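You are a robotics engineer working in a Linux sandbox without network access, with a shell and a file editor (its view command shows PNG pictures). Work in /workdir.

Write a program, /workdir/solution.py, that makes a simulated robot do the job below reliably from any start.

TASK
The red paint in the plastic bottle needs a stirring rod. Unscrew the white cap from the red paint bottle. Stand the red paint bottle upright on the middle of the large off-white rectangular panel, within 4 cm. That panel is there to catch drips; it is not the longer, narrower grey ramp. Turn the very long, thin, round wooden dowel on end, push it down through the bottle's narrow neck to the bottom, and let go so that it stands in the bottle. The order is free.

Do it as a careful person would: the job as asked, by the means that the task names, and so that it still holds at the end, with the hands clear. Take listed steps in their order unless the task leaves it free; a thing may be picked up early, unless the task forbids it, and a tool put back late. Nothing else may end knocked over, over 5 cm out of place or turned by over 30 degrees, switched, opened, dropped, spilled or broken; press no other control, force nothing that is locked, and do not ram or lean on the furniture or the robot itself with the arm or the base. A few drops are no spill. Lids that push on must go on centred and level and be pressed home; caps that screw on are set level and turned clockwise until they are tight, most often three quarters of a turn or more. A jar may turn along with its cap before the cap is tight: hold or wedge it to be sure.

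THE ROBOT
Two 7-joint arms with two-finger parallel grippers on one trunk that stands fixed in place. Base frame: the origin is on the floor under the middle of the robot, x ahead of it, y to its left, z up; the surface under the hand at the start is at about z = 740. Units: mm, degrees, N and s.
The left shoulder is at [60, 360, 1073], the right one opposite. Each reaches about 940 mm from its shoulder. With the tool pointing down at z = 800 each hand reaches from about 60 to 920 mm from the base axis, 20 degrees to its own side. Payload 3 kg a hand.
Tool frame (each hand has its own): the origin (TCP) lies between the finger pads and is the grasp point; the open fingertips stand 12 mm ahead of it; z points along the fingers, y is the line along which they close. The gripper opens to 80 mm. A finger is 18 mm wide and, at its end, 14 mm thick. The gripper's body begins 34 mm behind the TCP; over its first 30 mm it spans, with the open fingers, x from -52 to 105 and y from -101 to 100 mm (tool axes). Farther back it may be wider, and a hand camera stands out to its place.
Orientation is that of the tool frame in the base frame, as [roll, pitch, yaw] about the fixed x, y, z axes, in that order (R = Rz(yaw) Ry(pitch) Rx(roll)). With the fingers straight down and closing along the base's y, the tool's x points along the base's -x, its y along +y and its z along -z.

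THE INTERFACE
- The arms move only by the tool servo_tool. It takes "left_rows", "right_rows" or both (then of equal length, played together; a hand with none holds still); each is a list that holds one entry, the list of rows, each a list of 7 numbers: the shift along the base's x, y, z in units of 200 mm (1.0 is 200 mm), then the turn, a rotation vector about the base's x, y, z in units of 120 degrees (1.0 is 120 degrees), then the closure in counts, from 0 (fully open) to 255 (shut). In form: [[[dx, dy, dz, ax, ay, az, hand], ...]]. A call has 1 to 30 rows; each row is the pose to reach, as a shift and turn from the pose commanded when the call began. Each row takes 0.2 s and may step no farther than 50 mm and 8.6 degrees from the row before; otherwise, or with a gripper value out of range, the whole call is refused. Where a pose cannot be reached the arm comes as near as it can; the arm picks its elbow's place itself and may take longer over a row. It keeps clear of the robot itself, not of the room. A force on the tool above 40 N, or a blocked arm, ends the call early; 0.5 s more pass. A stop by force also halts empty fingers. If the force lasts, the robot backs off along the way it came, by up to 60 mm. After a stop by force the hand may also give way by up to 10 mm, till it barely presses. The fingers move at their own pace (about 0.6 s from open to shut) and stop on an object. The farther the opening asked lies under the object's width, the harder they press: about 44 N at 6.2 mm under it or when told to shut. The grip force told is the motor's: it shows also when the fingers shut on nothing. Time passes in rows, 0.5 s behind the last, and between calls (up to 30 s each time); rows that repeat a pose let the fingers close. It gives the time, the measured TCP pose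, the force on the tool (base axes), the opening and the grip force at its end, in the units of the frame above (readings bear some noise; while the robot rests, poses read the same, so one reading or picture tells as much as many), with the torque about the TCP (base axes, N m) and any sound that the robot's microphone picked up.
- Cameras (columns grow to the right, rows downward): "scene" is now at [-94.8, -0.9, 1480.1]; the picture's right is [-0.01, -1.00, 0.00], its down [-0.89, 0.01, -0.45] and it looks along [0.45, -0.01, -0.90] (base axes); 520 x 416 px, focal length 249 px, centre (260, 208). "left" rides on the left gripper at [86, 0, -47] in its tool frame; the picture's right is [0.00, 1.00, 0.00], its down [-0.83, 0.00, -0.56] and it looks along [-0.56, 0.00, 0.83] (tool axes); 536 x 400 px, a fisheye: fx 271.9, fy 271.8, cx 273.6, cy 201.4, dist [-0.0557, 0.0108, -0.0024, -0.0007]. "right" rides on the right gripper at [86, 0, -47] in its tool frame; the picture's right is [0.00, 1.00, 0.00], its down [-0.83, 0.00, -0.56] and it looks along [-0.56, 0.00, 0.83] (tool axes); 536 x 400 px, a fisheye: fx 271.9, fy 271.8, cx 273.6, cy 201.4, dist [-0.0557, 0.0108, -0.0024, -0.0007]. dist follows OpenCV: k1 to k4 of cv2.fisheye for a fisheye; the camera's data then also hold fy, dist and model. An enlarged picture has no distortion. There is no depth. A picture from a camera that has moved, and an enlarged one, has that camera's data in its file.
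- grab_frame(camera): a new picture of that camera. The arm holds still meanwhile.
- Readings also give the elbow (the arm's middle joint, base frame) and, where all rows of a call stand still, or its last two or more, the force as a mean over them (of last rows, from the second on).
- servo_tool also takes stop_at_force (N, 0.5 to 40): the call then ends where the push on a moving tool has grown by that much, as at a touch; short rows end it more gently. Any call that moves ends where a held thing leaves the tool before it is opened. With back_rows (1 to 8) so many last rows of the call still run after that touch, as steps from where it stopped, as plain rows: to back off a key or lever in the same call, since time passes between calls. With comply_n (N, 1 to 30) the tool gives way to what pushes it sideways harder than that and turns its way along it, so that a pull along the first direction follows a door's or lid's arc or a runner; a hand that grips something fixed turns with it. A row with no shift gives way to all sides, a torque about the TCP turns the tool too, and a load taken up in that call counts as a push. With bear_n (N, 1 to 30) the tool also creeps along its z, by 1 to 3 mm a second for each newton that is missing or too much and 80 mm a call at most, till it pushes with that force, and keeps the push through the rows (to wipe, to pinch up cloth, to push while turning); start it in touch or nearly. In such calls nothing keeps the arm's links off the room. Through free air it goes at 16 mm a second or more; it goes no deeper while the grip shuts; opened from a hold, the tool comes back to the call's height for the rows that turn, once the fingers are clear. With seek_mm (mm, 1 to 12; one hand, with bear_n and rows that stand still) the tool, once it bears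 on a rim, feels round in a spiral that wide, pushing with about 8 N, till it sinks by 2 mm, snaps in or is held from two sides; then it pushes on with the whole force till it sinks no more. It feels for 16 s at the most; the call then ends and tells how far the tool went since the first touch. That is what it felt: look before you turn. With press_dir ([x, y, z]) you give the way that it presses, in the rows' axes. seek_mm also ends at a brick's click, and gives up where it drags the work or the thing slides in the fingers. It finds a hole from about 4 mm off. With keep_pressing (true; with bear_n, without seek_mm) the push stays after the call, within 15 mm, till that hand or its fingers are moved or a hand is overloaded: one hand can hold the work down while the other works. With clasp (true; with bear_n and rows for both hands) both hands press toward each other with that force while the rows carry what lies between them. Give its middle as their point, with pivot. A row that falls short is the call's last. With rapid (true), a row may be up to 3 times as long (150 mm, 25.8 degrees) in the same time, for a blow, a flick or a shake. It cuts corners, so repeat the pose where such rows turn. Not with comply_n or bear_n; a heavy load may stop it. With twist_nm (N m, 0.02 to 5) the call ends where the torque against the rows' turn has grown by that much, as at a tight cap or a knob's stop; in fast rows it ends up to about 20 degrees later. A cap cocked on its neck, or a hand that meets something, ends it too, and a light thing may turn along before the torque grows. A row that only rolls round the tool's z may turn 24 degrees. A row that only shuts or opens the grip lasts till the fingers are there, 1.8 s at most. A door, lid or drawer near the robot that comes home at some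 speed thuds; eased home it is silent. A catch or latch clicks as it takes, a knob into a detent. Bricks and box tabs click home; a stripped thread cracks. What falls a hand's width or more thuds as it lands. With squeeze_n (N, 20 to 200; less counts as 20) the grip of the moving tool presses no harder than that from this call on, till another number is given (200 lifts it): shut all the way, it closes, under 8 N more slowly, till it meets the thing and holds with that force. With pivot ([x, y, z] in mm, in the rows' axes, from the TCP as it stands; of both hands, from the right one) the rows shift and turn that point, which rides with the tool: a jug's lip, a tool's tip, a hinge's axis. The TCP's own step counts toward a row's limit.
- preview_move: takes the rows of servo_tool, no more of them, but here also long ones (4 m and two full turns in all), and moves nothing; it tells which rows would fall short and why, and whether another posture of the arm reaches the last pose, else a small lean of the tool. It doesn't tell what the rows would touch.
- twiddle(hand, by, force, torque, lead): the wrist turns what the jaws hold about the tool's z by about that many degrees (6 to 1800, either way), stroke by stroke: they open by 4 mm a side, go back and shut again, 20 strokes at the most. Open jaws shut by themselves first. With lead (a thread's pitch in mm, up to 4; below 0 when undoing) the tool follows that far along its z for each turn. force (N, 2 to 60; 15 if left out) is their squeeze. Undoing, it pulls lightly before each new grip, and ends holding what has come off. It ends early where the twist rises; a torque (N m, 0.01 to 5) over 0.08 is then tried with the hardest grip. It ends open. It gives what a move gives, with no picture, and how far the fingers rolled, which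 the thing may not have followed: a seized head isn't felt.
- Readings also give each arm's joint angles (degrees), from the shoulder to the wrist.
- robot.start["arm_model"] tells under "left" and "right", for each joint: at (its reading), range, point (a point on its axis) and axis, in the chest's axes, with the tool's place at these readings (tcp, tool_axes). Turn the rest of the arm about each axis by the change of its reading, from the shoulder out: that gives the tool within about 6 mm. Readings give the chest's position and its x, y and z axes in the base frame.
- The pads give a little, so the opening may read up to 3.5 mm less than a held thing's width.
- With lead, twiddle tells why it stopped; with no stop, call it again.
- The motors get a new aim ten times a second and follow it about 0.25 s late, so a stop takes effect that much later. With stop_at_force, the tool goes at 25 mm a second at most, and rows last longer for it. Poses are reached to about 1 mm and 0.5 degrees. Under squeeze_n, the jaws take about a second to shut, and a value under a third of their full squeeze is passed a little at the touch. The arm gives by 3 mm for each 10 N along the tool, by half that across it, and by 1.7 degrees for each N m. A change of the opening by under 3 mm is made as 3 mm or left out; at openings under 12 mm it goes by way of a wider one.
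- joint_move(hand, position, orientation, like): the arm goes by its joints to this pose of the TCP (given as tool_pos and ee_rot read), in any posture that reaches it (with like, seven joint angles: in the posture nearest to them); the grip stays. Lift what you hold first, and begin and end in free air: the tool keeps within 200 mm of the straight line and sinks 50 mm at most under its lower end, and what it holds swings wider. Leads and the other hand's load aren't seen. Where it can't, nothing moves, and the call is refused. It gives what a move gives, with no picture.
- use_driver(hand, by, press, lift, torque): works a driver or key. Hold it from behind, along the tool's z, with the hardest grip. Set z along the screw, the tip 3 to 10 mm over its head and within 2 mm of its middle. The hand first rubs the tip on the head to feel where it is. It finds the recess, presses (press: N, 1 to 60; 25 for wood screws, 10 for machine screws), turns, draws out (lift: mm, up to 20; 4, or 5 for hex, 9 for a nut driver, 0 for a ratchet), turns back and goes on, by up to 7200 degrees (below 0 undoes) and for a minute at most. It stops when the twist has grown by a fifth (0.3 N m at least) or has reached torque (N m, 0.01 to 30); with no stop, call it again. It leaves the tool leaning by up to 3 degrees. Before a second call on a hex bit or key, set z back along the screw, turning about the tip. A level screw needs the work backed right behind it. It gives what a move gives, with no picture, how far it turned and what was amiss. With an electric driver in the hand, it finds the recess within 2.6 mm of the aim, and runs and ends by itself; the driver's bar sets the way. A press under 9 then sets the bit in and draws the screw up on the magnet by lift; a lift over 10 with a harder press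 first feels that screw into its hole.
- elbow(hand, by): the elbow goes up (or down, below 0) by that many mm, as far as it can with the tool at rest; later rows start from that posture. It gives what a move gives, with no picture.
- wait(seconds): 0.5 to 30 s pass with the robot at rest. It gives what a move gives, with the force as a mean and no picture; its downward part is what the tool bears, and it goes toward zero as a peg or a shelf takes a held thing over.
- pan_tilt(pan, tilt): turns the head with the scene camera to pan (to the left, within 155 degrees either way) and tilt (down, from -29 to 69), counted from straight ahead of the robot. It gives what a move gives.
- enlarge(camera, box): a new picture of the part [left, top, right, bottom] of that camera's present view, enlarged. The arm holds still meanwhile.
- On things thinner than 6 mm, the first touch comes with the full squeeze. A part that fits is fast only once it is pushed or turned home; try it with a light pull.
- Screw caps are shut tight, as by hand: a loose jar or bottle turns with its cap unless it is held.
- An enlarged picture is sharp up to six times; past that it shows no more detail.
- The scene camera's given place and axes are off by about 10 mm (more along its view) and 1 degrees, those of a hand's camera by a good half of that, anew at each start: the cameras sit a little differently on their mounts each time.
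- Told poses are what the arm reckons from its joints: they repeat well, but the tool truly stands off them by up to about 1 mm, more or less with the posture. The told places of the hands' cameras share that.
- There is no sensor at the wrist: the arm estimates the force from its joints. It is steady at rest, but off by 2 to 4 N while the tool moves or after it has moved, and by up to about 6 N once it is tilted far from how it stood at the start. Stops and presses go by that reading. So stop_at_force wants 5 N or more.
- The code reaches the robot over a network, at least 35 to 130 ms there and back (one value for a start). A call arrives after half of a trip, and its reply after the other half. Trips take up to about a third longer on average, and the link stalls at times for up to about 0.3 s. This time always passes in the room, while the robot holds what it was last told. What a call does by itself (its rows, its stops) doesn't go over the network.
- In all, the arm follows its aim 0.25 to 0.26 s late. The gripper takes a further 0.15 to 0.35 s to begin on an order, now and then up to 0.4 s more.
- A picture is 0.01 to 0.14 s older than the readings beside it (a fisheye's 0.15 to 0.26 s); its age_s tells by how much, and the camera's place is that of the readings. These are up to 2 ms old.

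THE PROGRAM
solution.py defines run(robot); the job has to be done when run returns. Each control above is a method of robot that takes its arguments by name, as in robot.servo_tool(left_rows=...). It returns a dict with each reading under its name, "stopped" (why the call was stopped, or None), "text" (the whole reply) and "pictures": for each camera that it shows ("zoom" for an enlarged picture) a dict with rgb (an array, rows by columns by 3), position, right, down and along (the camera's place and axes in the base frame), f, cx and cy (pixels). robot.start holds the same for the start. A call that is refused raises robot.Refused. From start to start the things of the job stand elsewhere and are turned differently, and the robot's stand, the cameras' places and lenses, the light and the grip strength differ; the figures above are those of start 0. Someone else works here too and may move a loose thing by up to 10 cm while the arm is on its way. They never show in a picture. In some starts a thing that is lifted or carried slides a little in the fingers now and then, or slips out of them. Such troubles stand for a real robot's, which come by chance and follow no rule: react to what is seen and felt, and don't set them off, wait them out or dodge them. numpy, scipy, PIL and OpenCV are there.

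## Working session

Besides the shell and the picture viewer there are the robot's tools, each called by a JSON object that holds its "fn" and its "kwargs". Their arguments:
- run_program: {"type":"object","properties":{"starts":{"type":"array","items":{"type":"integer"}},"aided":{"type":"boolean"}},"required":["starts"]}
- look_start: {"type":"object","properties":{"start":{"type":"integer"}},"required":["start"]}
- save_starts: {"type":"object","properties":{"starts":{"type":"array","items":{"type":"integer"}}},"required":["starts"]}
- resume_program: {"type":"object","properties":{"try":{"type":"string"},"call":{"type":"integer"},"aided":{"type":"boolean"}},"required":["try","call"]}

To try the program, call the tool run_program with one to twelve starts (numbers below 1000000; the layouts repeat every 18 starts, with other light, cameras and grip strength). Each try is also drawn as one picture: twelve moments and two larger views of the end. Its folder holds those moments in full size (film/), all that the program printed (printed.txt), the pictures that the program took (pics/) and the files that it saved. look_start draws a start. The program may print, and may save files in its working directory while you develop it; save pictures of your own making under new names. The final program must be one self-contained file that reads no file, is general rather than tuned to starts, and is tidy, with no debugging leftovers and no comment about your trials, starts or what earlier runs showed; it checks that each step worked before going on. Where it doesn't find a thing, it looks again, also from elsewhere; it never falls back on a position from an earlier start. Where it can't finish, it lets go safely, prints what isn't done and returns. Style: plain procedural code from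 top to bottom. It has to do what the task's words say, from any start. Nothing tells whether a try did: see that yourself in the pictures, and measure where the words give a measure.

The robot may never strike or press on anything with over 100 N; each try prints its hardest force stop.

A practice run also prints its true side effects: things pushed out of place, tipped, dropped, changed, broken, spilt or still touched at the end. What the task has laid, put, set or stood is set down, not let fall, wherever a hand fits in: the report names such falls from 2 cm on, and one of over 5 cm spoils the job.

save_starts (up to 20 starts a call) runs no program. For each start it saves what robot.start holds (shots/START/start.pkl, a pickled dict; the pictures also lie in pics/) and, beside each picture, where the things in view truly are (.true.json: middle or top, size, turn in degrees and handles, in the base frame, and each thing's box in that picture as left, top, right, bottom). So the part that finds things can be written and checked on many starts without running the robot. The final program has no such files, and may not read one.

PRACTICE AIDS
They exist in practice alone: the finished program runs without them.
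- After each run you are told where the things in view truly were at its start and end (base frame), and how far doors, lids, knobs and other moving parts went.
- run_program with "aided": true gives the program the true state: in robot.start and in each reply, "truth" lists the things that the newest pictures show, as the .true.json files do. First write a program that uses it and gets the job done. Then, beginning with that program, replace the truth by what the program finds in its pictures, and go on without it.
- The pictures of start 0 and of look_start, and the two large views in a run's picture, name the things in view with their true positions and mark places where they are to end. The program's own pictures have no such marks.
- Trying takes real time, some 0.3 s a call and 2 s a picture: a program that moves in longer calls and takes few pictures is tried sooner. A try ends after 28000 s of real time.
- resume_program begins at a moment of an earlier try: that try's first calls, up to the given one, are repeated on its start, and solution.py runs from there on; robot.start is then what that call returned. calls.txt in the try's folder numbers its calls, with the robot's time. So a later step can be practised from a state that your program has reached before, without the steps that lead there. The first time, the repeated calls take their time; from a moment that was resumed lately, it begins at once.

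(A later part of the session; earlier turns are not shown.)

{"fn": "run_program", "kwargs": {"starts": [600,601,602,603,604,605,606,607,608,609,610,611]}}

```text
start 600: the program ran to its end; ended at 252 s after 159 calls; force stops 0; side effects: none; picture: runs/050_start600/film.png
truly, at the start (base frame, mm): red paint bottle middle [568.0, 34.0, 806.0], turned -50.0 degrees; spare floor panel middle [455.0, 440.0, 744.0], turned 146.0 degrees; wooden dowel middle [450.0, -272.0, 742.0], turned -30.0 degrees; lid middle [568.0, 34.0, 862.0], turned -50.0 degrees; model skip middle [680.0, -45.0, 763.0], turned 0.0 degrees; model timber middle [735.0, -188.0, 747.0], turned -85.0 degrees; model timber middle [760.0, -125.0, 747.0], turned -104.0 degrees; model timber middle [750.0, -210.0, 747.0], turned -86.0 degrees; spare wheel middle [670.0, -295.0, 751.0], turned -90.0 degrees; cup of nuts middle [805.0, -35.0, 770.0], turned -90.0 degrees; model pallet middle [775.0, -305.0, 745.0], turned -99.0 degrees; blue model drum middle [895.0, -200.0, 771.0], turned -90.0 degrees; blue model drum middle [908.0, -158.0, 771.0], turned -20.0 degrees; green battery middle [680.0, -400.0, 750.0], turned -86.0 degrees
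truly, at the end (base frame, mm): red paint bottle middle [450.0, 433.0, 814.0], turned -46.0 degrees; spare floor panel middle [455.0, 440.0, 744.0], turned 146.0 degrees; wooden dowel middle [451.0, 439.0, 892.0], turned -180.0 degrees; lid middle [461.0, -71.0, 754.0], turned -164.0 degrees; model skip middle [680.0, -45.0, 763.0], turned 0.0 degrees; model timber middle [735.0, -188.0, 747.0], turned -85.0 degrees; model timber middle [760.0, -125.0, 747.0], turned -104.0 degrees
truly, parts that move: near cab door turns from 0 (shut) to 80 (open) degrees: 0 at the start, 0 to 0 on the way, 0 at the end; far cab door turns from 0 (shut) to 80 (open) degrees: 0 at the start, 0 to 0 on the way, 0 at the end; truck front wheels turns from 0 (shut) to 360 (open) degrees: -0 at the start, -0 to -0 on the way, -0 at the end; drill switch turns from 0 (shut) to 24 (open) degrees: -0 at the start, -0 to -0 on the way, -0 at the end
The open bottle stands on the panel with the dowel in it.

start 601: the program ran to its end; ended at 255 s after 158 calls; force stops 0; side effects: none; picture: runs/050_start601/film.png
truly, at the start (base frame, mm): red paint bottle middle [454.0, 20.0, 806.0], turned -114.0 degrees; spare floor panel middle [496.0, 521.0, 744.0], turned -42.0 degrees; wooden dowel middle [500.0, -172.0, 742.0], turned -30.0 degrees; lid middle [454.0, 20.0, 862.0], turned -114.0 degrees; spare wheel middle [720.0, -195.0, 751.0], turned -90.0 degrees; model timber middle [785.0, -88.0, 747.0], turned -85.0 degrees; model timber middle [800.0, -110.0, 747.0], turned -86.0 degrees; model skip middle [730.0, 55.0, 763.0], turned 0.0 degrees; green battery middle [730.0, -300.0, 750.0], turned -86.0 degrees; model timber middle [810.0, -25.0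, 747.0], turned -104.0 degrees; model pallet middle [825.0, -205.0, 745.0], turned -99.0 degrees; far cab door middle [599.0, -495.0, 899.0], turned to 0.0 degrees (shut 0.0, open 80.0)
truly, at the end (base frame, mm): red paint bottle middle [488.0, 525.0, 814.0], turned -113.0 degrees; spare floor panel middle [496.0, 521.0, 744.0], turned -42.0 degrees; wooden dowel middle [487.0, 519.0, 892.0], turned 179.0 degrees; lid middle [465.0, -65.0, 754.0], turned 131.0 degrees; model skip middle [730.0, 55.0, 763.0], turned 0.0 degrees; spare wheel middle [720.0, -195.0, 751.0], turned -90.0 degrees
truly, parts that move: far cab door turns from 0 (shut) to 80 (open) degrees: 0 at the start, 0 to 0 on the way, 0 at the end; near cab door turns from 0 (shut) to 80 (open) degrees: 0 at the start, 0 to 0 on the way, 0 at the end; truck front wheels turns from 0 (shut) to 360 (open) degrees: -0 at the start, -0 to -0 on the way, -0 at the end
The open bottle stands on the panel with the dowel in it.

start 602: the program ran to its end; ended at 248 s after 154 calls; force stops 0; side effects: none; picture: runs/050_start602/film.png
truly, at the start (base frame, mm): red paint bottle middle [564.0, -103.0, 806.0], turned 85.0 degrees; spare floor panel middle [414.0, 382.0, 744.0], turned -178.0 degrees; wooden dowel middle [450.0, -272.0, 742.0], turned -30.0 degrees; lid middle [564.0, -103.0, 862.0], turned 85.0 degrees
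truly, at the end (base frame, mm): red paint bottle middle [412.0, 378.0, 814.0], turned 83.0 degrees; spare floor panel middle [414.0, 382.0, 744.0], turned -178.0 degrees; wooden dowel middle [411.0, 372.0, 892.0], turned 178.0 degrees; lid middle [455.0, -71.0, 754.0], turned -32.0 degrees; model skip middle [680.0, -45.0, 763.0], turned 0.0 degrees; model timber middle [735.0, -188.0, 747.0], turned -85.0 degrees
truly, parts that move: near cab door turns from 0 (shut) to 80 (open) degrees: 0 at the start, 0 to 0 on the way, 0 at the end; far cab door turns from 0 (shut) to 80 (open) degrees: 0 at the start, 0 to 0 on the way, 0 at the end; truck front wheels turns from 0 (shut) to 360 (open) degrees: -0 at the start, -0 to -0 on the way, -0 at the end
The open bottle stands on the panel with the dowel in it.

start 603: the program ran to its end; ended at 273 s after 165 calls; force stops 0; side effects: none; picture: runs/050_start603/film.png
truly, at the start (base frame, mm): red paint bottle middle [415.0, 277.0, 806.0], turned -8.0 degrees; spare floor panel middle [456.0, 525.0, 744.0], turned 139.0 degrees; wooden dowel middle [450.0, -222.0, 742.0], turned -30.0 degrees; lid middle [415.0, 277.0, 862.0], turned -8.0 degrees; model skip middle [680.0, 5.0, 763.0], turned 0.0 degrees
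truly, at the end (base frame, mm): red paint bottle middle [459.0, 529.0, 814.0], turned -9.0 degrees; spare floor panel middle [456.0, 525.0, 744.0], turned 139.0 degrees; wooden dowel middle [453.0, 529.0, 892.0], turned -179.0 degrees; lid middle [460.0, -70.0, 754.0], turned -124.0 degrees; model skip middle [680.0, 5.0, 763.0], turned 0.0 degrees; spare wheel middle [670.0, -245.0, 751.0], turned -90.0 degrees; model timber middle [735.0, -138.0, 747.0], turned -85.0 degrees; model timber middle [760.0, -75.0, 747.0], turned -104.0 degrees; model timber middle [750.0, -160.0, 747.0], turned -86.0 degrees
truly, parts that move: near cab door turns from 0 (shut) to 80 (open) degrees: 0 at the start, 0 to 0 on the way, 0 at the end; far cab door turns from 0 (shut) to 80 (open) degrees: 0 at the start, 0 to 0 on the way, 0 at the end; truck front wheels turns from 0 (shut) to 360 (open) degrees: -0 at the start, -0 to -0 on the way, -0 at the end; drill switch turns from 0 (shut) to 24 (open) degrees: -0 at the start, -0 to -0 on the way, -0 at the end
The open bottle stands on the panel with the dowel in it.

start 604: the program ran to its end; ended at 261 s after 167 calls; force stops 0; side effects: none; picture: runs/050_start604/film.png
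truly, at the start (base frame, mm): red paint bottle middle [534.0, 103.0, 806.0], turned 145.0 degrees; spare floor panel middle [465.0, 285.0, 744.0], turned -127.0 degrees; wooden dowel middle [450.0, -222.0, 742.0], turned -30.0 degrees; lid middle [534.0, 103.0, 862.0], turned 145.0 degrees; paint brush middle [764.0, 291.0, 745.0], turned 5.0 degrees
truly, at the end (base frame, mm): red paint bottle middle [463.0, 288.0, 814.0], turned 144.0 degrees; spare floor panel middle [465.0, 285.0, 744.0], turned -127.0 degrees; wooden dowel middle [463.0, 295.0, 892.0], turned 179.0 degrees; lid middle [454.0, -67.0, 754.0], turned 28.0 degrees; model skip middle [680.0, 5.0, 763.0], turned 0.0 degrees; spare wheel middle [670.0, -245.0, 751.0], turned -90.0 degrees; model timber middle [735.0, -138.0, 747.0], turned -85.0 degrees; model timber middle [760.0, -75.0, 747.0], turned -104.0 degrees; model timber middle [750.0, -160.0, 747.0], turned -86.0 degrees
truly, parts that move: near cab door turns from 0 (shut) to 80 (open) degrees: 0 at the start, 0 to 0 on the way, 0 at the end; far cab door turns from 0 (shut) to 80 (open) degrees: 0 at the start, 0 to 0 on the way, 0 at the end; truck front wheels turns from 0 (shut) to 360 (open) degrees: -0 at the start, -0 to -0 on the way, -0 at the end
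Setback: the dowel is not where it was.
The open bottle stands on the panel with the dowel in it.

start 605: the program ran to its end; ended at 252 s after 163 calls; force stops 0; side effects: none; picture: runs/050_start605/film.png
truly, at the start (base frame, mm): red paint bottle middle [578.0, 136.0, 806.0], turned 126.0 degrees; spare floor panel middle [509.0, 434.0, 744.0], turned 58.0 degrees; wooden dowel middle [500.0, -222.0, 742.0], turned -30.0 degrees; lid middle [578.0, 136.0, 862.0], turned 126.0 degrees; model skip middle [730.0, 5.0, 763.0], turned 0.0 degrees; model timber middle [785.0, -138.0, 747.0], turned -85.0 degrees; model timber middle [810.0, -75.0, 747.0], turned -104.0 degrees; cup of nuts middle [855.0, 15.0, 770.0], turned -90.0 degrees; model timber middle [800.0, -160.0, 747.0], turned -86.0 degrees; spare wheel middle [720.0, -245.0, 751.0], turned -90.0 degrees
truly, at the end (base frame, mm): red paint bottle middle [502.0, 422.0, 814.0], turned 127.0 degrees; spare floor panel middle [509.0, 434.0, 744.0], turned 58.0 degrees; wooden dowel middle [495.0, 421.0, 892.0], turned -174.0 degrees; lid middle [473.0, -70.0, 754.0], turned 10.0 degrees; model skip middle [730.0, 5.0, 763.0], turned 0.0 degrees; spare wheel middle [720.0, -245.0, 751.0], turned -90.0 degrees
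truly, parts that move: near cab door turns from 0 (shut) to 80 (open) degrees: 0 at the start, 0 to 0 on the way, 0 at the end; far cab door turns from 0 (shut) to 80 (open) degrees: 0 at the start, 0 to 0 on the way, 0 at the end; truck front wheels turns from 0 (shut) to 360 (open) degrees: -0 at the start, -0 to -0 on the way, -0 at the end
The open bottle stands on the panel with the dowel in it.

start 606: the program ran to its end; ended at 268 s after 163 calls; force stops 0; side effects: none; picture: runs/050_start606/film.png
truly, at the start (base frame, mm): red paint bottle middle [547.0, 92.0, 806.0], turned -95.0 degrees; spare floor panel middle [531.0, 474.0, 744.0], turned -3.0 degrees; wooden dowel middle [500.0, -272.0, 742.0], turned -30.0 degrees; lid middle [547.0, 92.0, 862.0], turned -95.0 degrees; model skip middle [730.0, -45.0, 763.0], turned 0.0 degrees; model timber middle [810.0, -125.0, 747.0], turned -104.0 degrees; cup of nuts middle [855.0, -35.0, 770.0], turned -90.0 degrees; model timber middle [785.0, -188.0, 747.0], turned -85.0 degrees
truly, at the end (base frame, mm): red paint bottle middle [523.0, 471.0, 814.0], turned -103.0 degrees; spare floor panel middle [531.0, 474.0, 744.0], turned -3.0 degrees; wooden dowel middle [528.0, 470.0, 892.0], turned 173.0 degrees; lid middle [472.0, -74.0, 754.0], turned 146.0 degrees; model skip middle [730.0, -45.0, 763.0], turned 0.0 degrees
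truly, parts that move: near cab door turns from 0 (shut) to 80 (open) degrees: 0 at the start, 0 to 0 on the way, 0 at the end; far cab door turns from 0 (shut) to 80 (open) degrees: 0 at the start, 0 to 0 on the way, 0 at the end; truck front wheels turns from 0 (shut) to 360 (open) degrees: -0 at the start, -0 to -0 on the way, -0 at the end; drill switch turns from 0 (shut) to 24 (open) degrees: -0 at the start, -0 to -0 on the way, -0 at the end
The open bottle stands on the panel with the dowel in it.

start 607: the program ran to its end; ended at 347 s after 205 calls; force stops 0; side effects: none; picture: runs/050_start607/film.png
truly, at the start (base frame, mm): red paint bottle middle [512.0, 330.0, 806.0], turned -118.0 degrees; spare floor panel middle [479.0, 492.0, 744.0], turned -139.0 degrees; wooden dowel middle [500.0, -172.0, 742.0], turned -30.0 degrees; lid middle [512.0, 330.0, 862.0], turned -118.0 degrees; model skip middle [730.0, 55.0, 763.0], turned 0.0 degrees; model timber middle [785.0, -88.0, 747.0], turned -85.0 degrees; model timber middle [810.0, -25.0, 747.0], turned -104.0 degrees; spare wheel middle [720.0, -195.0, 751.0], turned -90.0 degrees
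truly, at the end (base frame, mm): red paint bottle middle [494.0, 489.0, 814.0], turned -112.0 degrees; spare floor panel middle [479.0, 492.0, 744.0], turned -139.0 degrees; wooden dowel middle [501.0, 489.0, 892.0], turned -177.0 degrees; lid middle [482.0, -66.0, 754.0], turned 138.0 degrees; model skip middle [730.0, 55.0, 763.0], turned 0.0 degrees; spare wheel middle [720.0, -195.0, 751.0], turned -90.0 degrees; model timber middle [785.0, -88.0, 747.0], turned -85.0 degrees
truly, parts that move: near cab door turns from 0 (shut) to 80 (open) degrees: 0 at the start, 0 to 0 on the way, 0 at the end; far cab door turns from 0 (shut) to 80 (open) degrees: 0 at the start, 0 to 0 on the way, 0 at the end; truck front wheels turns from 0 (shut) to 360 (open) degrees: -0 at the start, -0 to -0 on the way, -0 at the end
Setback: the cap clings to a finger.
The open bottle stands on the panel with the dowel in it.

start 608: the program ran to its end; ended at 282 s after 176 calls; force stops 0; side effects: none; picture: runs/050_start608/film.png
truly, at the start (base frame, mm): red paint bottle middle [540.0, 173.0, 806.0], turned 45.0 degrees; spare floor panel middle [508.0, 571.0, 744.0], turned 123.0 degrees; wooden dowel middle [450.0, -172.0, 742.0], turned -30.0 degrees; lid middle [540.0, 173.0, 862.0], turned 45.0 degrees; model skip middle [680.0, 55.0, 763.0], turned 0.0 degrees; model timber middle [735.0, -88.0, 747.0], turned -85.0 degrees; model timber middle [760.0, -25.0, 747.0], turned -104.0 degrees; model timber middle [750.0, -110.0, 747.0], turned -86.0 degrees; spare wheel middle [670.0, -195.0, 751.0], turned -90.0 degrees; cup of nuts middle [805.0, 65.0, 770.0], turned -90.0 degrees; model pallet middle [775.0, -205.0, 745.0], turned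 -99.0 degrees; yellow duster middle [773.0, 206.0, 740.0], its own corners [[673.0, 310.0, 741.0], [667.0, 112.0, 741.0], [866.0, 106.0, 742.0], [872.0, 303.0, 741.0]], 100% lying open; blue model drum middle [895.0, -100.0, 771.0], turned -90.0 degrees; blue model drum middle [908.0, -58.0, 771.0], turned -20.0 degrees
truly, at the end (base frame, mm): red paint bottle middle [503.0, 582.0, 814.0], turned 46.0 degrees; spare floor panel middle [508.0, 571.0, 744.0], turned 123.0 degrees; wooden dowel middle [503.0, 575.0, 892.0], turned 178.0 degrees; lid middle [424.0, -67.0, 754.0], turned -68.0 degrees; model skip middle [680.0, 55.0, 763.0], turned 0.0 degrees; spare wheel middle [670.0, -195.0, 751.0], turned -90.0 degrees; model timber middle [735.0, -88.0, 747.0], turned -85.0 degrees; model timber middle [750.0, -110.0, 747.0], turned -86.0 degrees; model timber middle [760.0, -25.0, 747.0], turned -104.0 degrees
truly, parts that move: near cab door turns from 0 (shut) to 80 (open) degrees: 0 at the start, 0 to 0 on the way, 0 at the end; far cab door turns from 0 (shut) to 80 (open) degrees: 0 at the start, 0 to 0 on the way, 0 at the end; truck front wheels turns from 0 (shut) to 360 (open) degrees: -0 at the start, -0 to -0 on the way, -0 at the end; drill switch turns from 0 (shut) to 24 (open) degrees: -0 at the start, -0 to -0 on the way, -0 at the end
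The open bottle stands on the panel with the dowel in it.

start 609: the program ran to its end; ended at 253 s after 159 calls; force stops 0; side effects: none; picture: runs/050_start609/film.png
truly, at the start (base frame, mm): red paint bottle middle [630.0, -131.0, 806.0], turned 89.0 degrees; spare floor panel middle [464.0, 434.0, 744.0], turned -109.0 degrees; wooden dowel middle [500.0, -272.0, 742.0], turned -30.0 degrees; lid middle [630.0, -131.0, 862.0], turned 89.0 degrees; paint brush middle [814.0, 241.0, 745.0], turned 5.0 degrees; far cab door middle [599.0, -595.0, 899.0], turned to 0.0 degrees (shut 0.0, open 80.0); yellow duster middle [823.0, 106.0, 740.0], its own corners [[723.0, 210.0, 741.0], [717.0, 12.0, 741.0], [916.0, 6.0, 742.0], [922.0, 203.0, 741.0]], 100% lying open; paint stirrer middle [841.0, 284.0, 744.0], turned -10.0 degrees; spare wheel middle [720.0, -295.0, 751.0], turned -90.0 degrees; near cab door middle [425.0, -595.0, 899.0], turned to 0.0 degrees (shut 0.0, open 80.0); model skip middle [730.0, -45.0, 763.0], turned 0.0 degrees
truly, at the end (base frame, mm): red paint bottle middle [478.0, 430.0, 814.0], turned 88.0 degrees; spare floor panel middle [464.0, 434.0, 744.0], turned -109.0 degrees; wooden dowel middle [484.0, 430.0, 892.0], turned -178.0 degrees; lid middle [480.0, -72.0, 754.0], turned -25.0 degrees; model skip middle [730.0, -45.0, 763.0], turned 0.0 degrees
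truly, parts that move: far cab door turns from 0 (shut) to 80 (open) degrees: 0 at the start, 0 to 0 on the way, 0 at the end; near cab door turns from 0 (shut) to 80 (open) degrees: 0 at the start, 0 to 0 on the way, 0 at the end; truck front wheels turns from 0 (shut) to 360 (open) degrees: -0 at the start, -0 to -0 on the way, -0 at the end
The open bottle stands on the panel with the dowel in it.

start 610: the program ran to its end; ended at 259 s after 159 calls; force stops 0; side effects: none; picture: runs/050_start610/film.png
truly, at the start (base frame, mm): red paint bottle middle [441.0, 38.0, 806.0], turned 60.0 degrees; spare floor panel middle [475.0, 386.0, 744.0], turned -82.0 degrees; wooden dowel middle [450.0, -222.0, 742.0], turned -30.0 degrees; lid middle [441.0, 38.0, 862.0], turned 60.0 degrees; spare wheel middle [670.0, -245.0, 751.0], turned -90.0 degrees; model timber middle [735.0, -138.0, 747.0], turned -85.0 degrees; model timber middle [750.0, -160.0, 747.0], turned -86.0 degrees; model timber middle [760.0, -75.0, 747.0], turned -104.0 degrees; model skip middle [680.0, 5.0, 763.0], turned 0.0 degrees; model pallet middle [775.0, -255.0, 745.0], turned -99.0 degrees; green battery middle [680.0, -350.0, 750.0], turned -86.0 degrees; cup of nuts middle [805.0, 15.0, 770.0], turned -90.0 degrees; blue model drum middle [895.0, -150.0, 771.0], turned -90.0 degrees; blue model drum middle [908.0, -108.0, 771.0], turned -20.0 degrees; model pallet middle [795.0, -375.0, 745.0], turned -69.0 degrees; model pallet middle [875.0, -290.0, 745.0], turned -117.0 degrees
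truly, at the end (base frame, mm): red paint bottle middle [476.0, 394.0, 814.0], turned 56.0 degrees; spare floor panel middle [475.0, 386.0, 744.0], turned -82.0 degrees; wooden dowel middle [476.0, 400.0, 892.0], turned 177.0 degrees; lid middle [464.0, -68.0, 754.0], turned -58.0 degrees; model skip middle [680.0, 5.0, 763.0], turned 0.0 degrees; spare wheel middle [670.0, -245.0, 751.0], turned -90.0 degrees; model timber middle [735.0, -138.0, 747.0], turned -85.0 degrees; model timber middle [760.0, -75.0, 747.0], turned -104.0 degrees; model timber middle [750.0, -160.0, 747.0], turned -86.0 degrees
truly, parts that move: near cab door turns from 0 (shut) to 80 (open) degrees: 0 at the start, 0 to 0 on the way, 0 at the end; far cab door turns from 0 (shut) to 80 (open) degrees: 0 at the start, 0 to 0 on the way, 0 at the end; truck front wheels turns from 0 (shut) to 360 (open) degrees: -0 at the start, -0 to -0 on the way, -0 at the end
The open bottle stands on the panel with the dowel in it.

start 611: the program ran to its end; ended at 250 s after 153 calls; force stops 0; side effects: none; picture: runs/050_start611/film.png
truly, at the start (base frame, mm): red paint bottle middle [582.0, 156.0, 806.0], turned -97.0 degrees; spare floor panel middle [410.0, 251.0, 744.0], turned -82.0 degrees; wooden dowel middle [450.0, -172.0, 742.0], turned -30.0 degrees; lid middle [582.0, 156.0, 862.0], turned -97.0 degrees; spare wheel middle [670.0, -195.0, 751.0], turned -90.0 degrees; model timber middle [735.0, -88.0, 747.0], turned -85.0 degrees; model skip middle [680.0, 55.0, 763.0], turned 0.0 degrees; model timber middle [750.0, -110.0, 747.0], turned -86.0 degrees; green battery middle [680.0, -300.0, 750.0], turned -86.0 degrees; model timber middle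 [760.0, -25.0, 747.0], turned -104.0 degrees; far cab door middle [549.0, -495.0, 899.0], turned to 0.0 degrees (shut 0.0, open 80.0); model pallet middle [775.0, -205.0, 745.0], turned -99.0 degrees
truly, at the end (base frame, mm): red paint bottle middle [418.0, 247.0, 814.0], turned -102.0 degrees; spare floor panel middle [410.0, 251.0, 744.0], turned -82.0 degrees; wooden dowel middle [426.0, 247.0, 889.0], turned 165.0 degrees; lid middle [434.0, -69.0, 754.0], turned 145.0 degrees; model skip middle [680.0, 55.0, 763.0], turned 0.0 degrees; spare wheel middle [670.0, -195.0, 751.0], turned -90.0 degrees; model timber middle [735.0, -88.0, 747.0], turned -85.0 degrees; model timber middle [750.0, -110.0, 747.0], turned -86.0 degrees; model timber middle [760.0, -25.0, 747.0], turned -104.0 degrees
truly, parts that move: far cab door turns from 0 (shut) to 80 (open) degrees: 0 at the start, 0 to 0 on the way, 0 at the end; near cab door turns from 0 (shut) to 80 (open) degrees: 0 at the start, 0 to 0 on the way, 0 at the end; truck front wheels turns from 0 (shut) to 360 (open) degrees: -0 at the start, -0 to -0 on the way, -0 at the end
The open bottle stands on the panel with the dowel in it.
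```

```bash
cd /workdir && cmp solution.py dev/final_v6.py && echo same && wc -l solution.py && ls runs | tail -15 && cat runs/050_start607/printed.txt && ls runs/050_start607/pics && cat runs/050_start604/printed.txt && cat runs/050_start611/printed.txt
```

```text
same
1068 solution.py
047_start10102
048_start10102
049_start10102
050_start600
050_start601
050_start602
050_start603
050_start604
050_start605
050_start606
050_start607
050_start608
050_start609
050_start610
050_start611
Setback: the cap clings to a finger.
The open bottle stands on the panel with the dowel in it.
000_left.json
000_left.png
000_right.json
000_right.png
000_scene.json
000_scene.png
002_left.json
002_left.png
004_right.json
004_right.png
008_left.json
008_left.png
010_left.json
010_left.png
013_left.json
013_left.png
015_left.json
015_left.png
019_left.json
019_left.png
023_left.json
023_left.png
025_left.json
025_left.png
028_left.json
028_left.png
030_left.json
030_left.png
033_left.json
033_left.png
035_left.json
035_left.png
038_left.json
038_left.png
053_right.json
053_right.png
056_right.json
056_right.png
058_right.json
058_right.png
061_right.json
061_right.png
066_right.json
066_right.png
072_right.json
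072_right.png
116_right.json
116_right.png
130_left.json
130_left.png
150_right.json
150_right.png
152_left.json
152_left.png
157_right.json
157_right.png
161_right.json
161_right.png
164_right.json
164_right.png
169_right.json
169_right.png
177_left.json
177_left.png
179_left.json
179_left.png
183_left.json
183_left.png
197_left.json
197_left.png
199_left.json
199_left.png
202_left.json
202_left.png
204_left.json
204_left.png
206_left.json
206_left.png
208_left.json
208_left.png
211_left.json
211_left.png
213_left.json
213_left.png
215_left.json
215_left.png
217_left.json
217_left.png
219_left.json
219_left.png
221_left.json
221_left.png
223_left.json
223_left.png
225_left.json
225_left.png
227_left.json
227_left.png
230_left.json
230_left.png
232_zoom.json
232_zoom.png
242_left.json
242_left.png
Setback: the dowel is not where it was.
The open bottle stands on the panel with the dowel in it.
The open bottle stands on the panel with the dowel in it.
```

```bash
cd /workdir && sed -n 1,560p solution.py
```

```text
"""Open the red paint bottle, stand the dowel in it and put it on the off-white panel.

The right hand brings the closed bottle to a clear spot that both arms reach. There the left hand
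holds its body from the side while the right unscrews the cap, sets it down, and pushes the dowel
in. The left hand then carries the bottle to the panel.

Units are mm and degrees, in the base frame. A hand's attitude is a heading and a dip: dip 90 has the
fingers straight down with the camera toward the heading, dip 0 has them level with the camera on top.
"""
from types import SimpleNamespace

import cv2
import numpy as np
from scipy.spatial.transform import Rotation

BENCH, BENCH_COLOUR = 740.0, (32.0, 29.5, 27.0)
PANEL_LENGTH, PANEL_WIDTH, PANEL_THICKNESS = 160.0, 100.0, 8.0
DOWEL_LENGTH, DOWEL_RADIUS = 281.0, 2.5
BODY_RADIUS, CAP_RADIUS = 32.0, 15.0
SHOULDER, CAP_RIM, MOUTH, CAP_TOP = 88.0, 108.0, 133.0, 136.0   # heights above the bottle's base

# The bottle from the base up, as cones: (height, radius, height, radius, look).
OTHER, RED, WHITE = 0, 1, 2
OPEN_BOTTLE = [(0, 32, 9, 32, RED), (9, 32, 75, 32, OTHER), (75, 32, 84, 32, RED), (84, 32, 103, 13, RED),
               (103, 15, 105.5, 15, OTHER), (105.5, 12, MOUTH, 12, RED)]
CLOSED_BOTTLE = OPEN_BOTTLE[:4] + [(103, 15, CAP_TOP, 15, WHITE)]

# The part of the bench that is searched, and the part where both arms reach well: x from, x to, y from, y to.
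AREA = (200.0, 920.0, -640.0, 860.0)
SHARED = (390.0, 580.0, -90.0, 160.0)
MAP_STEP = 2.0
UP = np.array([0.0, 0.0, 1.0])

# Places from which each hand looks down on the bench, and the headings from which it looks at the cap.
VIEW_HEIGHT = 1165.0
VIEWS = {"left": [(390, 400), (470, 200), (450, 620), (320, 300)],
         "right": [(390, -150), (470, -40), (470, -300), (320, -220)]}
PARKED = {"left": (390, 600), "right": (390, -330)}
CAP_HEADINGS = {"left": (215, 170, 125), "right": (145, 190, 235)}
RIGHT_SHOULDER, RIGHT_REACH = (60.0, -360.0), 750.0

# Heights of the grasp point above the bottle's base. A level hand passes under the one that twists the cap at
# LOW_GRIP, and clears the panel at BODY_GRIP.
HOVER, TWIST_GRIP, CAP_GRIP, BODY_GRIP, LOW_GRIP = 175.0, 129.0, 121.0, 62.0, 58.0
CARRY_HEIGHT = BENCH + PANEL_THICKNESS + 8
FINGERTIP = 12.0

# The room that a step needs, as discs: (map, toward the hand's heading, to its left, radius).
BOTTLE_ROOM = [("specks", 0, 0, 40), ("specks", 0, -45, 30), ("specks", -55, 0, 38), ("tall", -65, 0, 108),
               ("tall", -170, 0, 70)]
CAP_ROOM = [("specks", 0, 0, 38), ("things", 0, 35, 22), ("things", 0, -35, 22), ("tall", 0, 0, 55),
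            ("tall", 90, 0, 35)]
PICK_ROOM = [("things", 0, 25, 16), ("things", 0, -25, 16), ("tall", 0, 78, 32), ("tall", 0, -78, 32),
             ("tall", 85, 0, 60), ("tall", -25, 0, 36)]

# The hand with its wrist, as boxes in the tool's axes: (x from, x to, y from, y to, z from, z to).
HAND_BOXES = [(-14, 14, -58, 58, -36, 14), (-26, 26, -106, 106, -105, -30), (-56, 110, -34, 34, -110, -34),
              (-56, 75, -60, 60, -200, -100)]


class Setback(Exception):
    """A step did not come out as it should."""


def expect(condition, trouble):
    if not condition:
        raise Setback(trouble)


# ---------------------------------------------------------------- pictures

def point(xy, z):
    return np.array([xy[0], xy[1], z], float)


def toward(heading):
    return np.array([np.cos(np.radians(heading)), np.sin(np.radians(heading))])


def heading_of(way):
    return np.degrees(np.arctan2(way[1], way[0])) % 360


def distance(a, b):
    """Distance over the bench, heights aside."""
    return float(np.hypot(a[0] - b[0], a[1] - b[1]))


def ramp(value, low, high):
    return np.clip((value - low) / (high - low), 0, 1)


def project(pic, points):
    """Pixel (column, row) of points of the base frame."""
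    axes = np.array([pic["right"], pic["down"], pic["along"]])
    x, y, z = np.moveaxis((np.asarray(points, float) - pic["position"]) @ axes.T, -1, 0)
    if pic.get("model") == "fisheye":
        off_axis = np.hypot(x, y) + 1e-9
        angle = np.arctan2(off_axis, z)
        capped = np.minimum(angle, 1.3)
        scale = angle * np.polyval([*pic["dist"][::-1], 1], capped ** 2) / off_axis
    else:
        scale = 1 / np.maximum(z, 1.0)
    return np.stack([pic["cx"] + pic["f"] * scale * x, pic["cy"] + pic.get("fy", pic["f"]) * scale * y], -1)


def sample(pic, layer, points):
    """Values of a layer of the picture at a 2-D array of points; 0 where they are out of view."""
    return cv2.remap(layer, project(pic, points).astype(np.float32), None, cv2.INTER_LINEAR)


def grid(z, step):
    """The searched area as an array of points at height z; rows go with x, columns with y."""
    x, y = np.meshgrid(np.arange(AREA[0], AREA[1], step), np.arange(AREA[2], AREA[3], step), indexing="ij")
    return np.dstack([x, y, np.full_like(x, z)])


def useful_pixels(pic):
    """All of a picture but a hand camera's rim and the hand's own fingers."""
    rows, columns = np.indices(pic["rgb"].shape[:2])
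    if pic.get("model") != "fisheye":
        return np.ones(rows.shape, bool)
    return (np.hypot(columns - pic["cx"], rows - pic["cy"]) < 0.94 * pic["f"]) & (rows < 258)


def colour_table(pic):
    """A look-up table that takes out a camera's colour cast and brightness, judged by the dark bench."""
    points = grid(BENCH, 5.0)
    x, y = points[..., 0], points[..., 1]
    shown = sample(pic, useful_pixels(pic).astype(np.float32), points) > 0.99
    colours = sample(pic, pic["rgb"], points)[shown & (abs(x - 520) < 100) & (abs(y - 150) < 450)]
    value = colours.mean(1)
    bench = colours[value < 2.2 * np.percentile(value, 15)].mean(0)
    levels = np.arange(256)
    light = np.where(levels < 11, levels / 3295, ((levels + 14) / 269) ** 2.4)
    gains = np.interp(BENCH_COLOUR, levels, light) / np.interp(bench, levels, light)
    return np.interp(np.outer(light, gains), light, levels).astype(np.float32)[None]


def add_colours(pic, table):
    """Adds layers from 0 to 1 that tell how much each pixel looks like each material."""
    rgb = cv2.GaussianBlur(cv2.LUT(pic["rgb"], table), (0, 0), 0.7)
    r, g, b = np.moveaxis(rgb, -1, 0)
    value, seen = rgb.mean(2), useful_pixels(pic)
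    dull = seen & (r < 1.5 * b + 4) & (b < 1.2 * r + 4) & (value < 75)
    bench = float(np.median(value[dull])) if dull.sum() > 500 else 30.0
    pic["smooth"] = rgb
    pic["seen"] = seen.astype(np.float32)
    pic["red"] = ramp((r - 1.6 * g) / (r + 25), 0.1, 0.35) * ramp((b - g) / (r + 25), -0.01, 0.05)
    pic["white"] = ramp(rgb.min(2) / bench, 2.2, 3.2) * ramp(rgb.min(2) / (rgb.max(2) + 1), 0.6, 0.72)
    pic["wood"] = ramp(g / bench, 1.5, 2.3) * ramp((g - b) / (g + 10), 0.1, 0.18) * ramp(g / (r + 1), 0.66, 0.74)
    grey = (r < 1.6 * b + 3) & (rgb.max(2) < 1.25 * r + 4)
    pic["bare"] = (grey & (0.38 * bench < value) & (value < 2.3 * bench)).astype(np.float32)
    return pic


def fill_hull(image, pixels, value):
    hull = cv2.convexHull(np.round(np.clip(pixels, -2000, 2000) * 16).astype(np.int32))
    cv2.fillConvexPoly(image, hull, value, cv2.LINE_8, 4)


def large_patches(mask, least):
    """The mask without its patches of fewer than least cells."""
    _, labels, stats, _ = cv2.connectedComponentsWithStats(mask.astype(np.uint8))
    return mask & (stats[labels, cv2.CC_STAT_AREA] >= least)


def climb(score, start, steps, halvings):
    """Pattern search for the highest score; steps holds the directions to try, at full size."""
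    best, top = np.array(start, float), score(np.array(start, float))
    for size in 0.5 ** np.arange(halvings + 1):
        for _ in range(25):
            before = top
            for step in steps:
                for trial in (best + size * step, best - size * step):
                    value = score(trial)
                    if value > top:
                        best, top = trial, value
                        break
            if top == before:
                break
    return best, top


# ---------------------------------------------------------------- finding the bottle

def draw_bottle(pic, base, shape, margin=0.0):
    """The upright bottle as the camera would see it: an image of RED, WHITE, and OTHER elsewhere.

    With a margin the whole outline is filled."""
    circle = np.c_[toward(np.arange(0, 360, 10)).T, np.zeros(36)]
    image = np.zeros(pic["red"].shape, np.uint8)
    for low, low_radius, high, high_radius, look in shape:
        rims = np.r_[circle * (low_radius + margin) + low * UP, circle * (high_radius + margin) + high * UP]
        fill_hull(image, project(pic, base + rims), 1 if margin else look)
    return image


def fit_bottle(pic, base, shape, height=False):
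    """Moves the bottle's drawing onto the picture. Returns its base and a match up to 1."""
    evidence = {RED: 2 * pic["red"] - 1, WHITE: 2 * pic["white"] - 1}

    def score(guess):
        image = draw_bottle(pic, guess, shape)
        return sum(cv2.sumElems(cv2.bitwise_and(layer, layer, mask=cv2.compare(image, look, cv2.CMP_EQ)))[0]
                   for look, layer in evidence.items())

    steps = list(4 * np.eye(3)[:2])
    if height:
        sight = base + SHOULDER * UP - pic["position"]
        steps += [4 * UP, 6 * sight / np.linalg.norm(sight)]
    best, top = climb(score, base, steps, 4)
    return best, top / max(np.count_nonzero(draw_bottle(pic, best, shape)), 150)


def find_bottle(pic, shape, near=None):
    """The base of the standing bottle, anywhere on the bench or near a former base; None if it does not show."""
    step = 3.0
    base_height = BENCH if near is None else near[2]
    points = grid(base_height + SHOULDER, step)
    red = (sample(pic, pic["red"], points) > 0.5).astype(np.uint8)
    red = cv2.morphologyEx(red, cv2.MORPH_OPEN, np.ones((3, 3), np.uint8))
    count, labels, stats, _ = cv2.connectedComponentsWithStats(red)
    best, top = None, 0.5 if near is None else 0.3
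    for blob in range(1, count):
        if 800 < stats[blob, cv2.CC_STAT_AREA] * step ** 2 < 9000:
            guess = point(points[labels == blob].mean(0), base_height)
            if near is None or distance(guess, near) < 160:
                base, match = fit_bottle(pic, guess, shape)
                if match > top:
                    best, top = base, match
    return best


# ---------------------------------------------------------------- finding the panel

def beyond_panel(x, y, heading):
    """How far points lie outside a panel with its middle at the origin; below 0 inside."""
    c, s = toward(heading)
    return np.maximum(abs(c * x + s * y) - PANEL_LENGTH / 2, abs(c * y - s * x) - PANEL_WIDTH / 2)


def find_panel(pic, hidden, least):
    """The panel's middle and heading, or None.

    hidden marks pixels where something may cover it; least is the share of it that has to show."""
    step = 4.0
    known = pic["seen"] * (hidden == 0)
    points = grid(BENCH + PANEL_THICKNESS / 2, step)
    evidence = sample(pic, (2 * pic["white"] - 1) * known, points)
    known = sample(pic, known, points)
    x, y = np.mgrid[-27:28, -27:28] * step
    best, top = None, least
    for heading in range(0, 180, 4):
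        out = beyond_panel(x, y, heading)
        inside, around = ramp(-out, 0, step), ramp(out, 0, step) * (out < 14)
        template = (inside / inside.sum() - around / around.sum()).astype(np.float32) / 2
        score = cv2.filter2D(evidence, -1, template, borderType=cv2.BORDER_CONSTANT)
        cell = np.unravel_index(score.argmax(), score.shape)
        possible = cv2.filter2D(known, -1, abs(template), borderType=cv2.BORDER_CONSTANT)[cell]
        if score[cell] > max(top, 0.75 * possible):
            best, top = (points[cell][:2], heading), score[cell]
    return best


def find_whole_panel(pic):
    return find_panel(pic, pic["red"] > 0.5, 0.7)


# ---------------------------------------------------------------- finding the dowel

def wooden_lines(pic, shortest):
    """Thin straight pieces of wood lying on the bench, each as its two ends. Specks may join them, not end them."""
    step = 1.5
    points = grid(BENCH + DOWEL_RADIUS, step)
    rgb = sample(pic, pic["smooth"], points).astype(np.uint8)
    stands_out = cv2.absdiff(rgb, cv2.medianBlur(rgb, 15)).max(2) > 18
    mask = stands_out & (sample(pic, pic["wood"], points) > 0.4)
    found = cv2.HoughLinesP(mask.astype(np.uint8), 1, np.pi / 360, int(0.4 * shortest / step),
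                            minLineLength=0.5 * shortest / step, maxLineGap=8)
    cloud, solid = points[mask][:, :2], large_patches(mask, 16)[mask]
    lines = []
    for column_a, row_a, column_b, row_b in [] if found is None else found.reshape(-1, 4):
        a, b = points[row_a, column_a, :2], points[row_b, column_b, :2]
        for _ in range(4):
            middle, along = (a + b) / 2, (b - a) / np.linalg.norm(b - a)
            reach = (cloud - middle) @ along
            band = np.flatnonzero(abs((cloud - middle) @ [-along[1], along[0]]) < 5)
            band = band[np.argsort(reach[band])]
            piece = np.r_[0, np.cumsum(np.diff(reach[band]) > 14)]
            near = cloud[band[(piece == piece[abs(reach[band]).argmin()]) & solid[band]]]
            if len(near) < 16:
                break
            middle = near.mean(0)
            along = np.linalg.svd(near - middle, full_matrices=False)[2][0]
            reach = (near - middle) @ along
            a, b = middle + reach.min() * along, middle + reach.max() * along
            if distance(a, b) < 0.5 * shortest:
                break
        if distance(a, b) >= shortest and 2 < len(near) * step ** 2 / distance(a, b) < 9.5:
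            lines.append((a, b))
    return lines


def find_dowel(pic):
    """The two ends of the lying dowel, the one farther right first; None unless all of it shows."""
    lines = [sorted(line, key=lambda end: end[1]) for line in wooden_lines(pic, DOWEL_LENGTH - 22)
             if distance(*line) < DOWEL_LENGTH + 22]
    return min(lines, key=lambda line: abs(distance(*line) - DOWEL_LENGTH), default=None)


def find_hanging_dowel(pic, other, ahead):
    """Heading and slope from the level left camera to the dowel's lowest visible point, or None.

    It is looked for around the heading ahead; other is the same view with the dowel elsewhere."""
    slope, heading = np.mgrid[0.3:-0.8:-0.004, ahead - 22:ahead + 22:0.2]
    points = pic["position"] + np.dstack([*toward(heading), slope])
    bright = other["smooth"] > np.percentile(other["smooth"], 70)
    gain = np.median(pic["smooth"][bright] / other["smooth"][bright])
    now, before = sample(pic, pic["smooth"], points), gain * sample(pic, other["smooth"], points)
    r, g, b = np.moveaxis(now, -1, 0)
    mask = (abs(now - before) > 8 + 0.2 * before).any(2) & (g > 1.15 * b) & (g > 0.5 * r)
    mask = cv2.morphologyEx(mask.astype(np.uint8), cv2.MORPH_OPEN, np.ones((5, 5), np.uint8))
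    mask = cv2.morphologyEx(mask, cv2.MORPH_CLOSE, np.ones((15, 1), np.uint8))
    _, labels, stats, _ = cv2.connectedComponentsWithStats(mask)
    for blob in 1 + np.argsort(-stats[1:, cv2.CC_STAT_HEIGHT]):
        rows, columns = np.nonzero(labels == blob)
        widths = np.bincount(rows)[rows]
        width = np.sort(widths)[len(widths) // 2]
        hangs_from_above = now[max(rows[0] - 12, 0), columns[0]].max() < 15
        if hangs_from_above and rows[-1] - rows[0] > 12 and 5 < width < 60:
            clean = abs(widths - width) < 0.15 * width + 1
            line = np.polyfit(rows[clean], heading[0, columns[clean]], 1)
            return np.polyval(line, rows[-1]), slope[rows[-1], 0]
    return None


# ---------------------------------------------------------------- free room on the bench

def cell(places):
    """Row and column of the bench's map."""
    first, last = np.reshape(AREA, (2, 2)).T
    return ((np.clip(places, first, last - MAP_STEP) - first) / MAP_STEP).round().astype(int)


def map_bench(views, dowel, low_things):
    """Distances from each cell of the searched area to the nearest speck, thing and possibly tall thing.

    views pairs pictures with a mask of pixels to leave out. low_things lists discs (middle, radius).
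    The dowel and what lies beyond the bench's near edge count as specks only."""
    points = grid(BENCH, MAP_STEP)
    taken, known = np.zeros((2, *points.shape[:2]), bool)
    for pic, left_out in views:
        taken |= sample(pic, pic["seen"] * (1 - pic["bare"]) * (left_out == 0), points) > 0.5
        known |= sample(pic, pic["seen"], points) > 0.5
    edge = np.argmax((known & ~taken).sum(1) > 0.6 * known.sum(1))
    taken |= ~known
    specks = large_patches(taken, 8)
    things = cv2.morphologyEx(taken.astype(np.uint8), cv2.MORPH_OPEN, np.ones((6, 6), np.uint8))
    things[:edge + 5] = 0
    ends = [tuple(cell(end)[::-1].tolist()) for end in dowel]
    things = cv2.line(things, *ends, 0, int(44 / MAP_STEP)) > 0
    tall = things.copy()
    for middle, radius in low_things:
        tall &= np.linalg.norm(points[..., :2] - middle[:2], axis=2) > radius
    return {name: MAP_STEP * cv2.distanceTransform((~mask).astype(np.uint8), cv2.DIST_L2, 5)
            for name, mask in (("specks", specks), ("things", things), ("tall", tall))}


def spare_room(maps, places, heading, needs):
    """By how much a hand with this heading stays clear at each place; below 0 where it does not fit."""
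    spare = np.inf
    for name, ahead, aside, radius in needs:
        rows, columns = cell(places + ahead * toward(heading) + aside * toward(heading + 90)).T
        spare = np.minimum(spare, maps[name][rows, columns] - radius)
    return spare


def choose_place(maps, bounds, wish, needs):
    """The place within bounds that has room to spare and lies nearest to the wish."""
    places = np.mgrid[bounds[0]:bounds[1]:5, bounds[2]:bounds[3]:5].reshape(2, -1).T
    spare = spare_room(maps, places, 270, needs)
    best = np.argmax(np.minimum(spare, 18) - 0.12 * np.linalg.norm(places - wish, axis=1))
    expect(spare[best] > -15, "there is no clear place on the bench")
    return places[best]


# ---------------------------------------------------------------- moving and looking

def attitude(heading, dip):
    (c, s), (level, down) = toward(heading), toward(dip)
    x, z = np.array([c * down, s * down, level]), np.array([c * level, s * level, -down])
    return Rotation.from_matrix(np.c_[x, np.cross(z, x), z])


def position(job, hand):
    return np.array(job.reading[hand + "_tool_pos"], float)


def orientation(job, hand):
    return Rotation.from_euler("xyz", job.reading[hand + "_ee_rot"], degrees=True)


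def gap(job, hand):
    return job.reading[hand + "_finger_gap"]


def start_job(robot):
    """Everything the program keeps track of. For each arm that is the pose it was last told to take."""
    job = SimpleNamespace(robot=robot, reading=robot.start, arms={}, bottle=None, panel=None, dowel=None,
                          dowel_home=None, maps=None, spot=None, cap=None, cap_turned=False, empty_neck=None,
                          tables={camera: colour_table(pic) for camera, pic in robot.start["pictures"].items()})
    for hand in ("left", "right"):
        job.arms[hand] = SimpleNamespace(
            position=position(job, hand), orientation=orientation(job, hand), closure=0,
            heading=heading_of(orientation(job, hand).apply([1, 0, 0])), dip=90.0,
            camera_error=None,   # how far off the hand's camera places things, in the tool's axes
            rest=None,           # while it holds something: its height with that thing on the bench
            way_back=[])         # while it holds something: the poses that lead back to where that was
    return job


def move(job, hand, target, heading=None, dip=None, speed=45.0, guard=None):
    """Moves a hand along a straight line, at up to speed mm a row.

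    With a guard (N) the move may end at a touch, and tells whether it did; any other stop is a setback."""
    arm = job.arms[hand]
    start = np.r_[arm.position, arm.heading, arm.dip]
    change = np.r_[target, arm.heading if heading is None else heading, arm.dip if dip is None else dip] - start
    if abs(change).max() < 0.3:
        return False
    steps = max(np.linalg.norm(change[:3]) / speed, np.linalg.norm(change[3:]) / 7.5, 1.0)
    steps *= 1 if guard else np.pi / 2
    calls = int(np.ceil(steps / 30))
    shares = np.linspace(0, 1, int(np.ceil(steps / calls)) + 1)
    shares = shares if guard else (1 - np.cos(np.pi * shares)) / 2
    options = {"stop_at_force": guard} if guard else {}
    for call in range(calls):
        poses = start + np.outer(call + shares, change / calls)
        turns = Rotation.concatenate([attitude(*pose[3:]) for pose in poses])
        rows = np.c_[(poses[:, :3] - arm.position) / 200,
                     (turns * arm.orientation.inv()).as_rotvec(degrees=True) / 120]
        rows = [row + [arm.closure] for row in rows[1:].tolist()]
        job.reading = job.robot.servo_tool(**{hand + "_rows": [rows]}, **options)
        arm.position, arm.orientation, (arm.heading, arm.dip) = poses[-1, :3], turns[-1], poses[-1, 3:]
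        stopped = job.reading["stopped"]
        misses = np.degrees((turns * orientation(job, hand).inv()).magnitude())
        if stopped or np.linalg.norm(position(job, hand) - arm.position) > 10 or misses[-1] > 5:
            arm.position, arm.orientation = position(job, hand), orientation(job, hand)
            arm.heading, arm.dip = poses[misses.argmin(), 3:]
            expect(stopped, f"the {hand} hand does not reach its place")
            expect("left the tool" not in stopped, f"the {hand} hand lost what it held")
            expect(guard, f"the {hand} hand met something")
            return True
    return False


def grip(job, hand, opening):
    """Takes the fingers to this opening. A stop by force halts them, and then they are told again."""
    arm = job.arms[hand]
    closure = int(round(255 * (1 - min(opening, 80) / 80)))
    if closure == arm.closure:
        return
    arm.closure = closure
    for _ in range(3):
        job.reading = job.robot.servo_tool(**{hand + "_rows": [[[0, 0, 0, 0, 0, 0, closure]]]})
        if not job.reading["stopped"]:
            return
        arm.position, arm.orientation = position(job, hand), orientation(job, hand)


def holds(job, hand):
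    """Whether something keeps the fingers from closing as far as they were told to."""
    return gap(job, hand) > 80 * (1 - job.arms[hand].closure / 255) + 1.5


def grasp(job, hand, radius, rest, what):
    """Shuts the hand on a round thing, which rests on the bench with the hand at the height rest.

    The fingers are told to close only as far as their full force needs, lest they shoot it out past their tips."""
    width = 2 * radius
    grip(job, hand, max(width - 12, 0))
    expect(holds(job, hand) and width - 4 < gap(job, hand) < width + 2.5, f"the hand missed the {what}")
    job.arms[hand].rest = rest


def release(job, hand):
    """Loosens the grip first, so that the thing settles between the fingers, then opens."""
    width = gap(job, hand)
    grip(job, hand, width + 5)
    grip(job, hand, width + 24)
    job.arms[hand].rest, job.arms[hand].way_back = None, []


def touch_down(job, hand, expected, lowest=-14.0):
    """Lowers the hand till two stops in a row agree. Returns its height, which counts from the expected one.

    It goes no lower than lowest, counted in the same way."""
    xy = job.arms[hand].position[:2]
    for above, speed in ((8, 3.0), (2.5, 1.0)):
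        if position(job, hand)[2] > expected + above + 1:
            move(job, hand, point(xy, expected + above), speed=speed, guard=6)
    last = np.inf
    for _ in range(8):
        touched = move(job, hand, point(xy, expected + lowest), speed=0.5, guard=5)
        height = position(job, hand)[2]
        if not touched or last - height < 1:
            break
        last = height
    return height - expected


def withdraw(job, hand):
    """Takes the open hand back the way its fingers point, and up."""
    arm = job.arms[hand]
    if arm.dip > 45:
        move(job, hand, point(arm.position, max(arm.position[2], BENCH + HOVER)), speed=30)
    elif arm.position[2] < 1080:
        back = point(-toward(arm.heading), 0)
        move(job, hand, arm.position + 55 * back + 10 * UP, speed=20)
        move(job, hand, point(arm.position + 30 * back, 1090), dip=40)


def let_go(job, hand):
    """Sets down whatever the hand holds, opens it and takes it clear."""
    arm = job.arms[hand]
    while arm.way_back and holds(job, hand):
        move(job, hand, *arm.way_back.pop(), speed=30)
    if arm.rest is not None and holds(job, hand):
        touch_down(job, hand, arm.rest)
    if arm.closure > 0:
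        release(job, hand)
    withdraw(job, hand)


def look(job, hand):
    """A new picture of a hand's camera, with the camera's known error taken out."""
    pic = dict(job.robot.grab_frame(camera=hand)["pictures"][hand])
    error = job.arms[hand].camera_error
    pic["position"] = np.array(pic["position"]) - (0 if error is None else orientation(job, hand).apply(error))
    return add_colours(pic, job.tables[hand])


def go_high(job, hand, place):
    """Takes the hand high above this place, fingers down."""
    arm = job.arms[hand]
    if arm.position[2] < 1040:
        move(job, hand, point(arm.position, 1060))
    move(job, hand, point(place, VIEW_HEIGHT), 180, 90)


def search(job, hands, finder, what, first=None):
    """Looks down from one place after another till finder finds something. Returns that and the picture."""
    for hand in hands:
        for place in ([] if first is None else [first]) + VIEWS[hand]:
            go_high(job, hand, place)
            pic = look(job, hand)
            found = finder(pic)
            if found is not None:
                return found, pic
```

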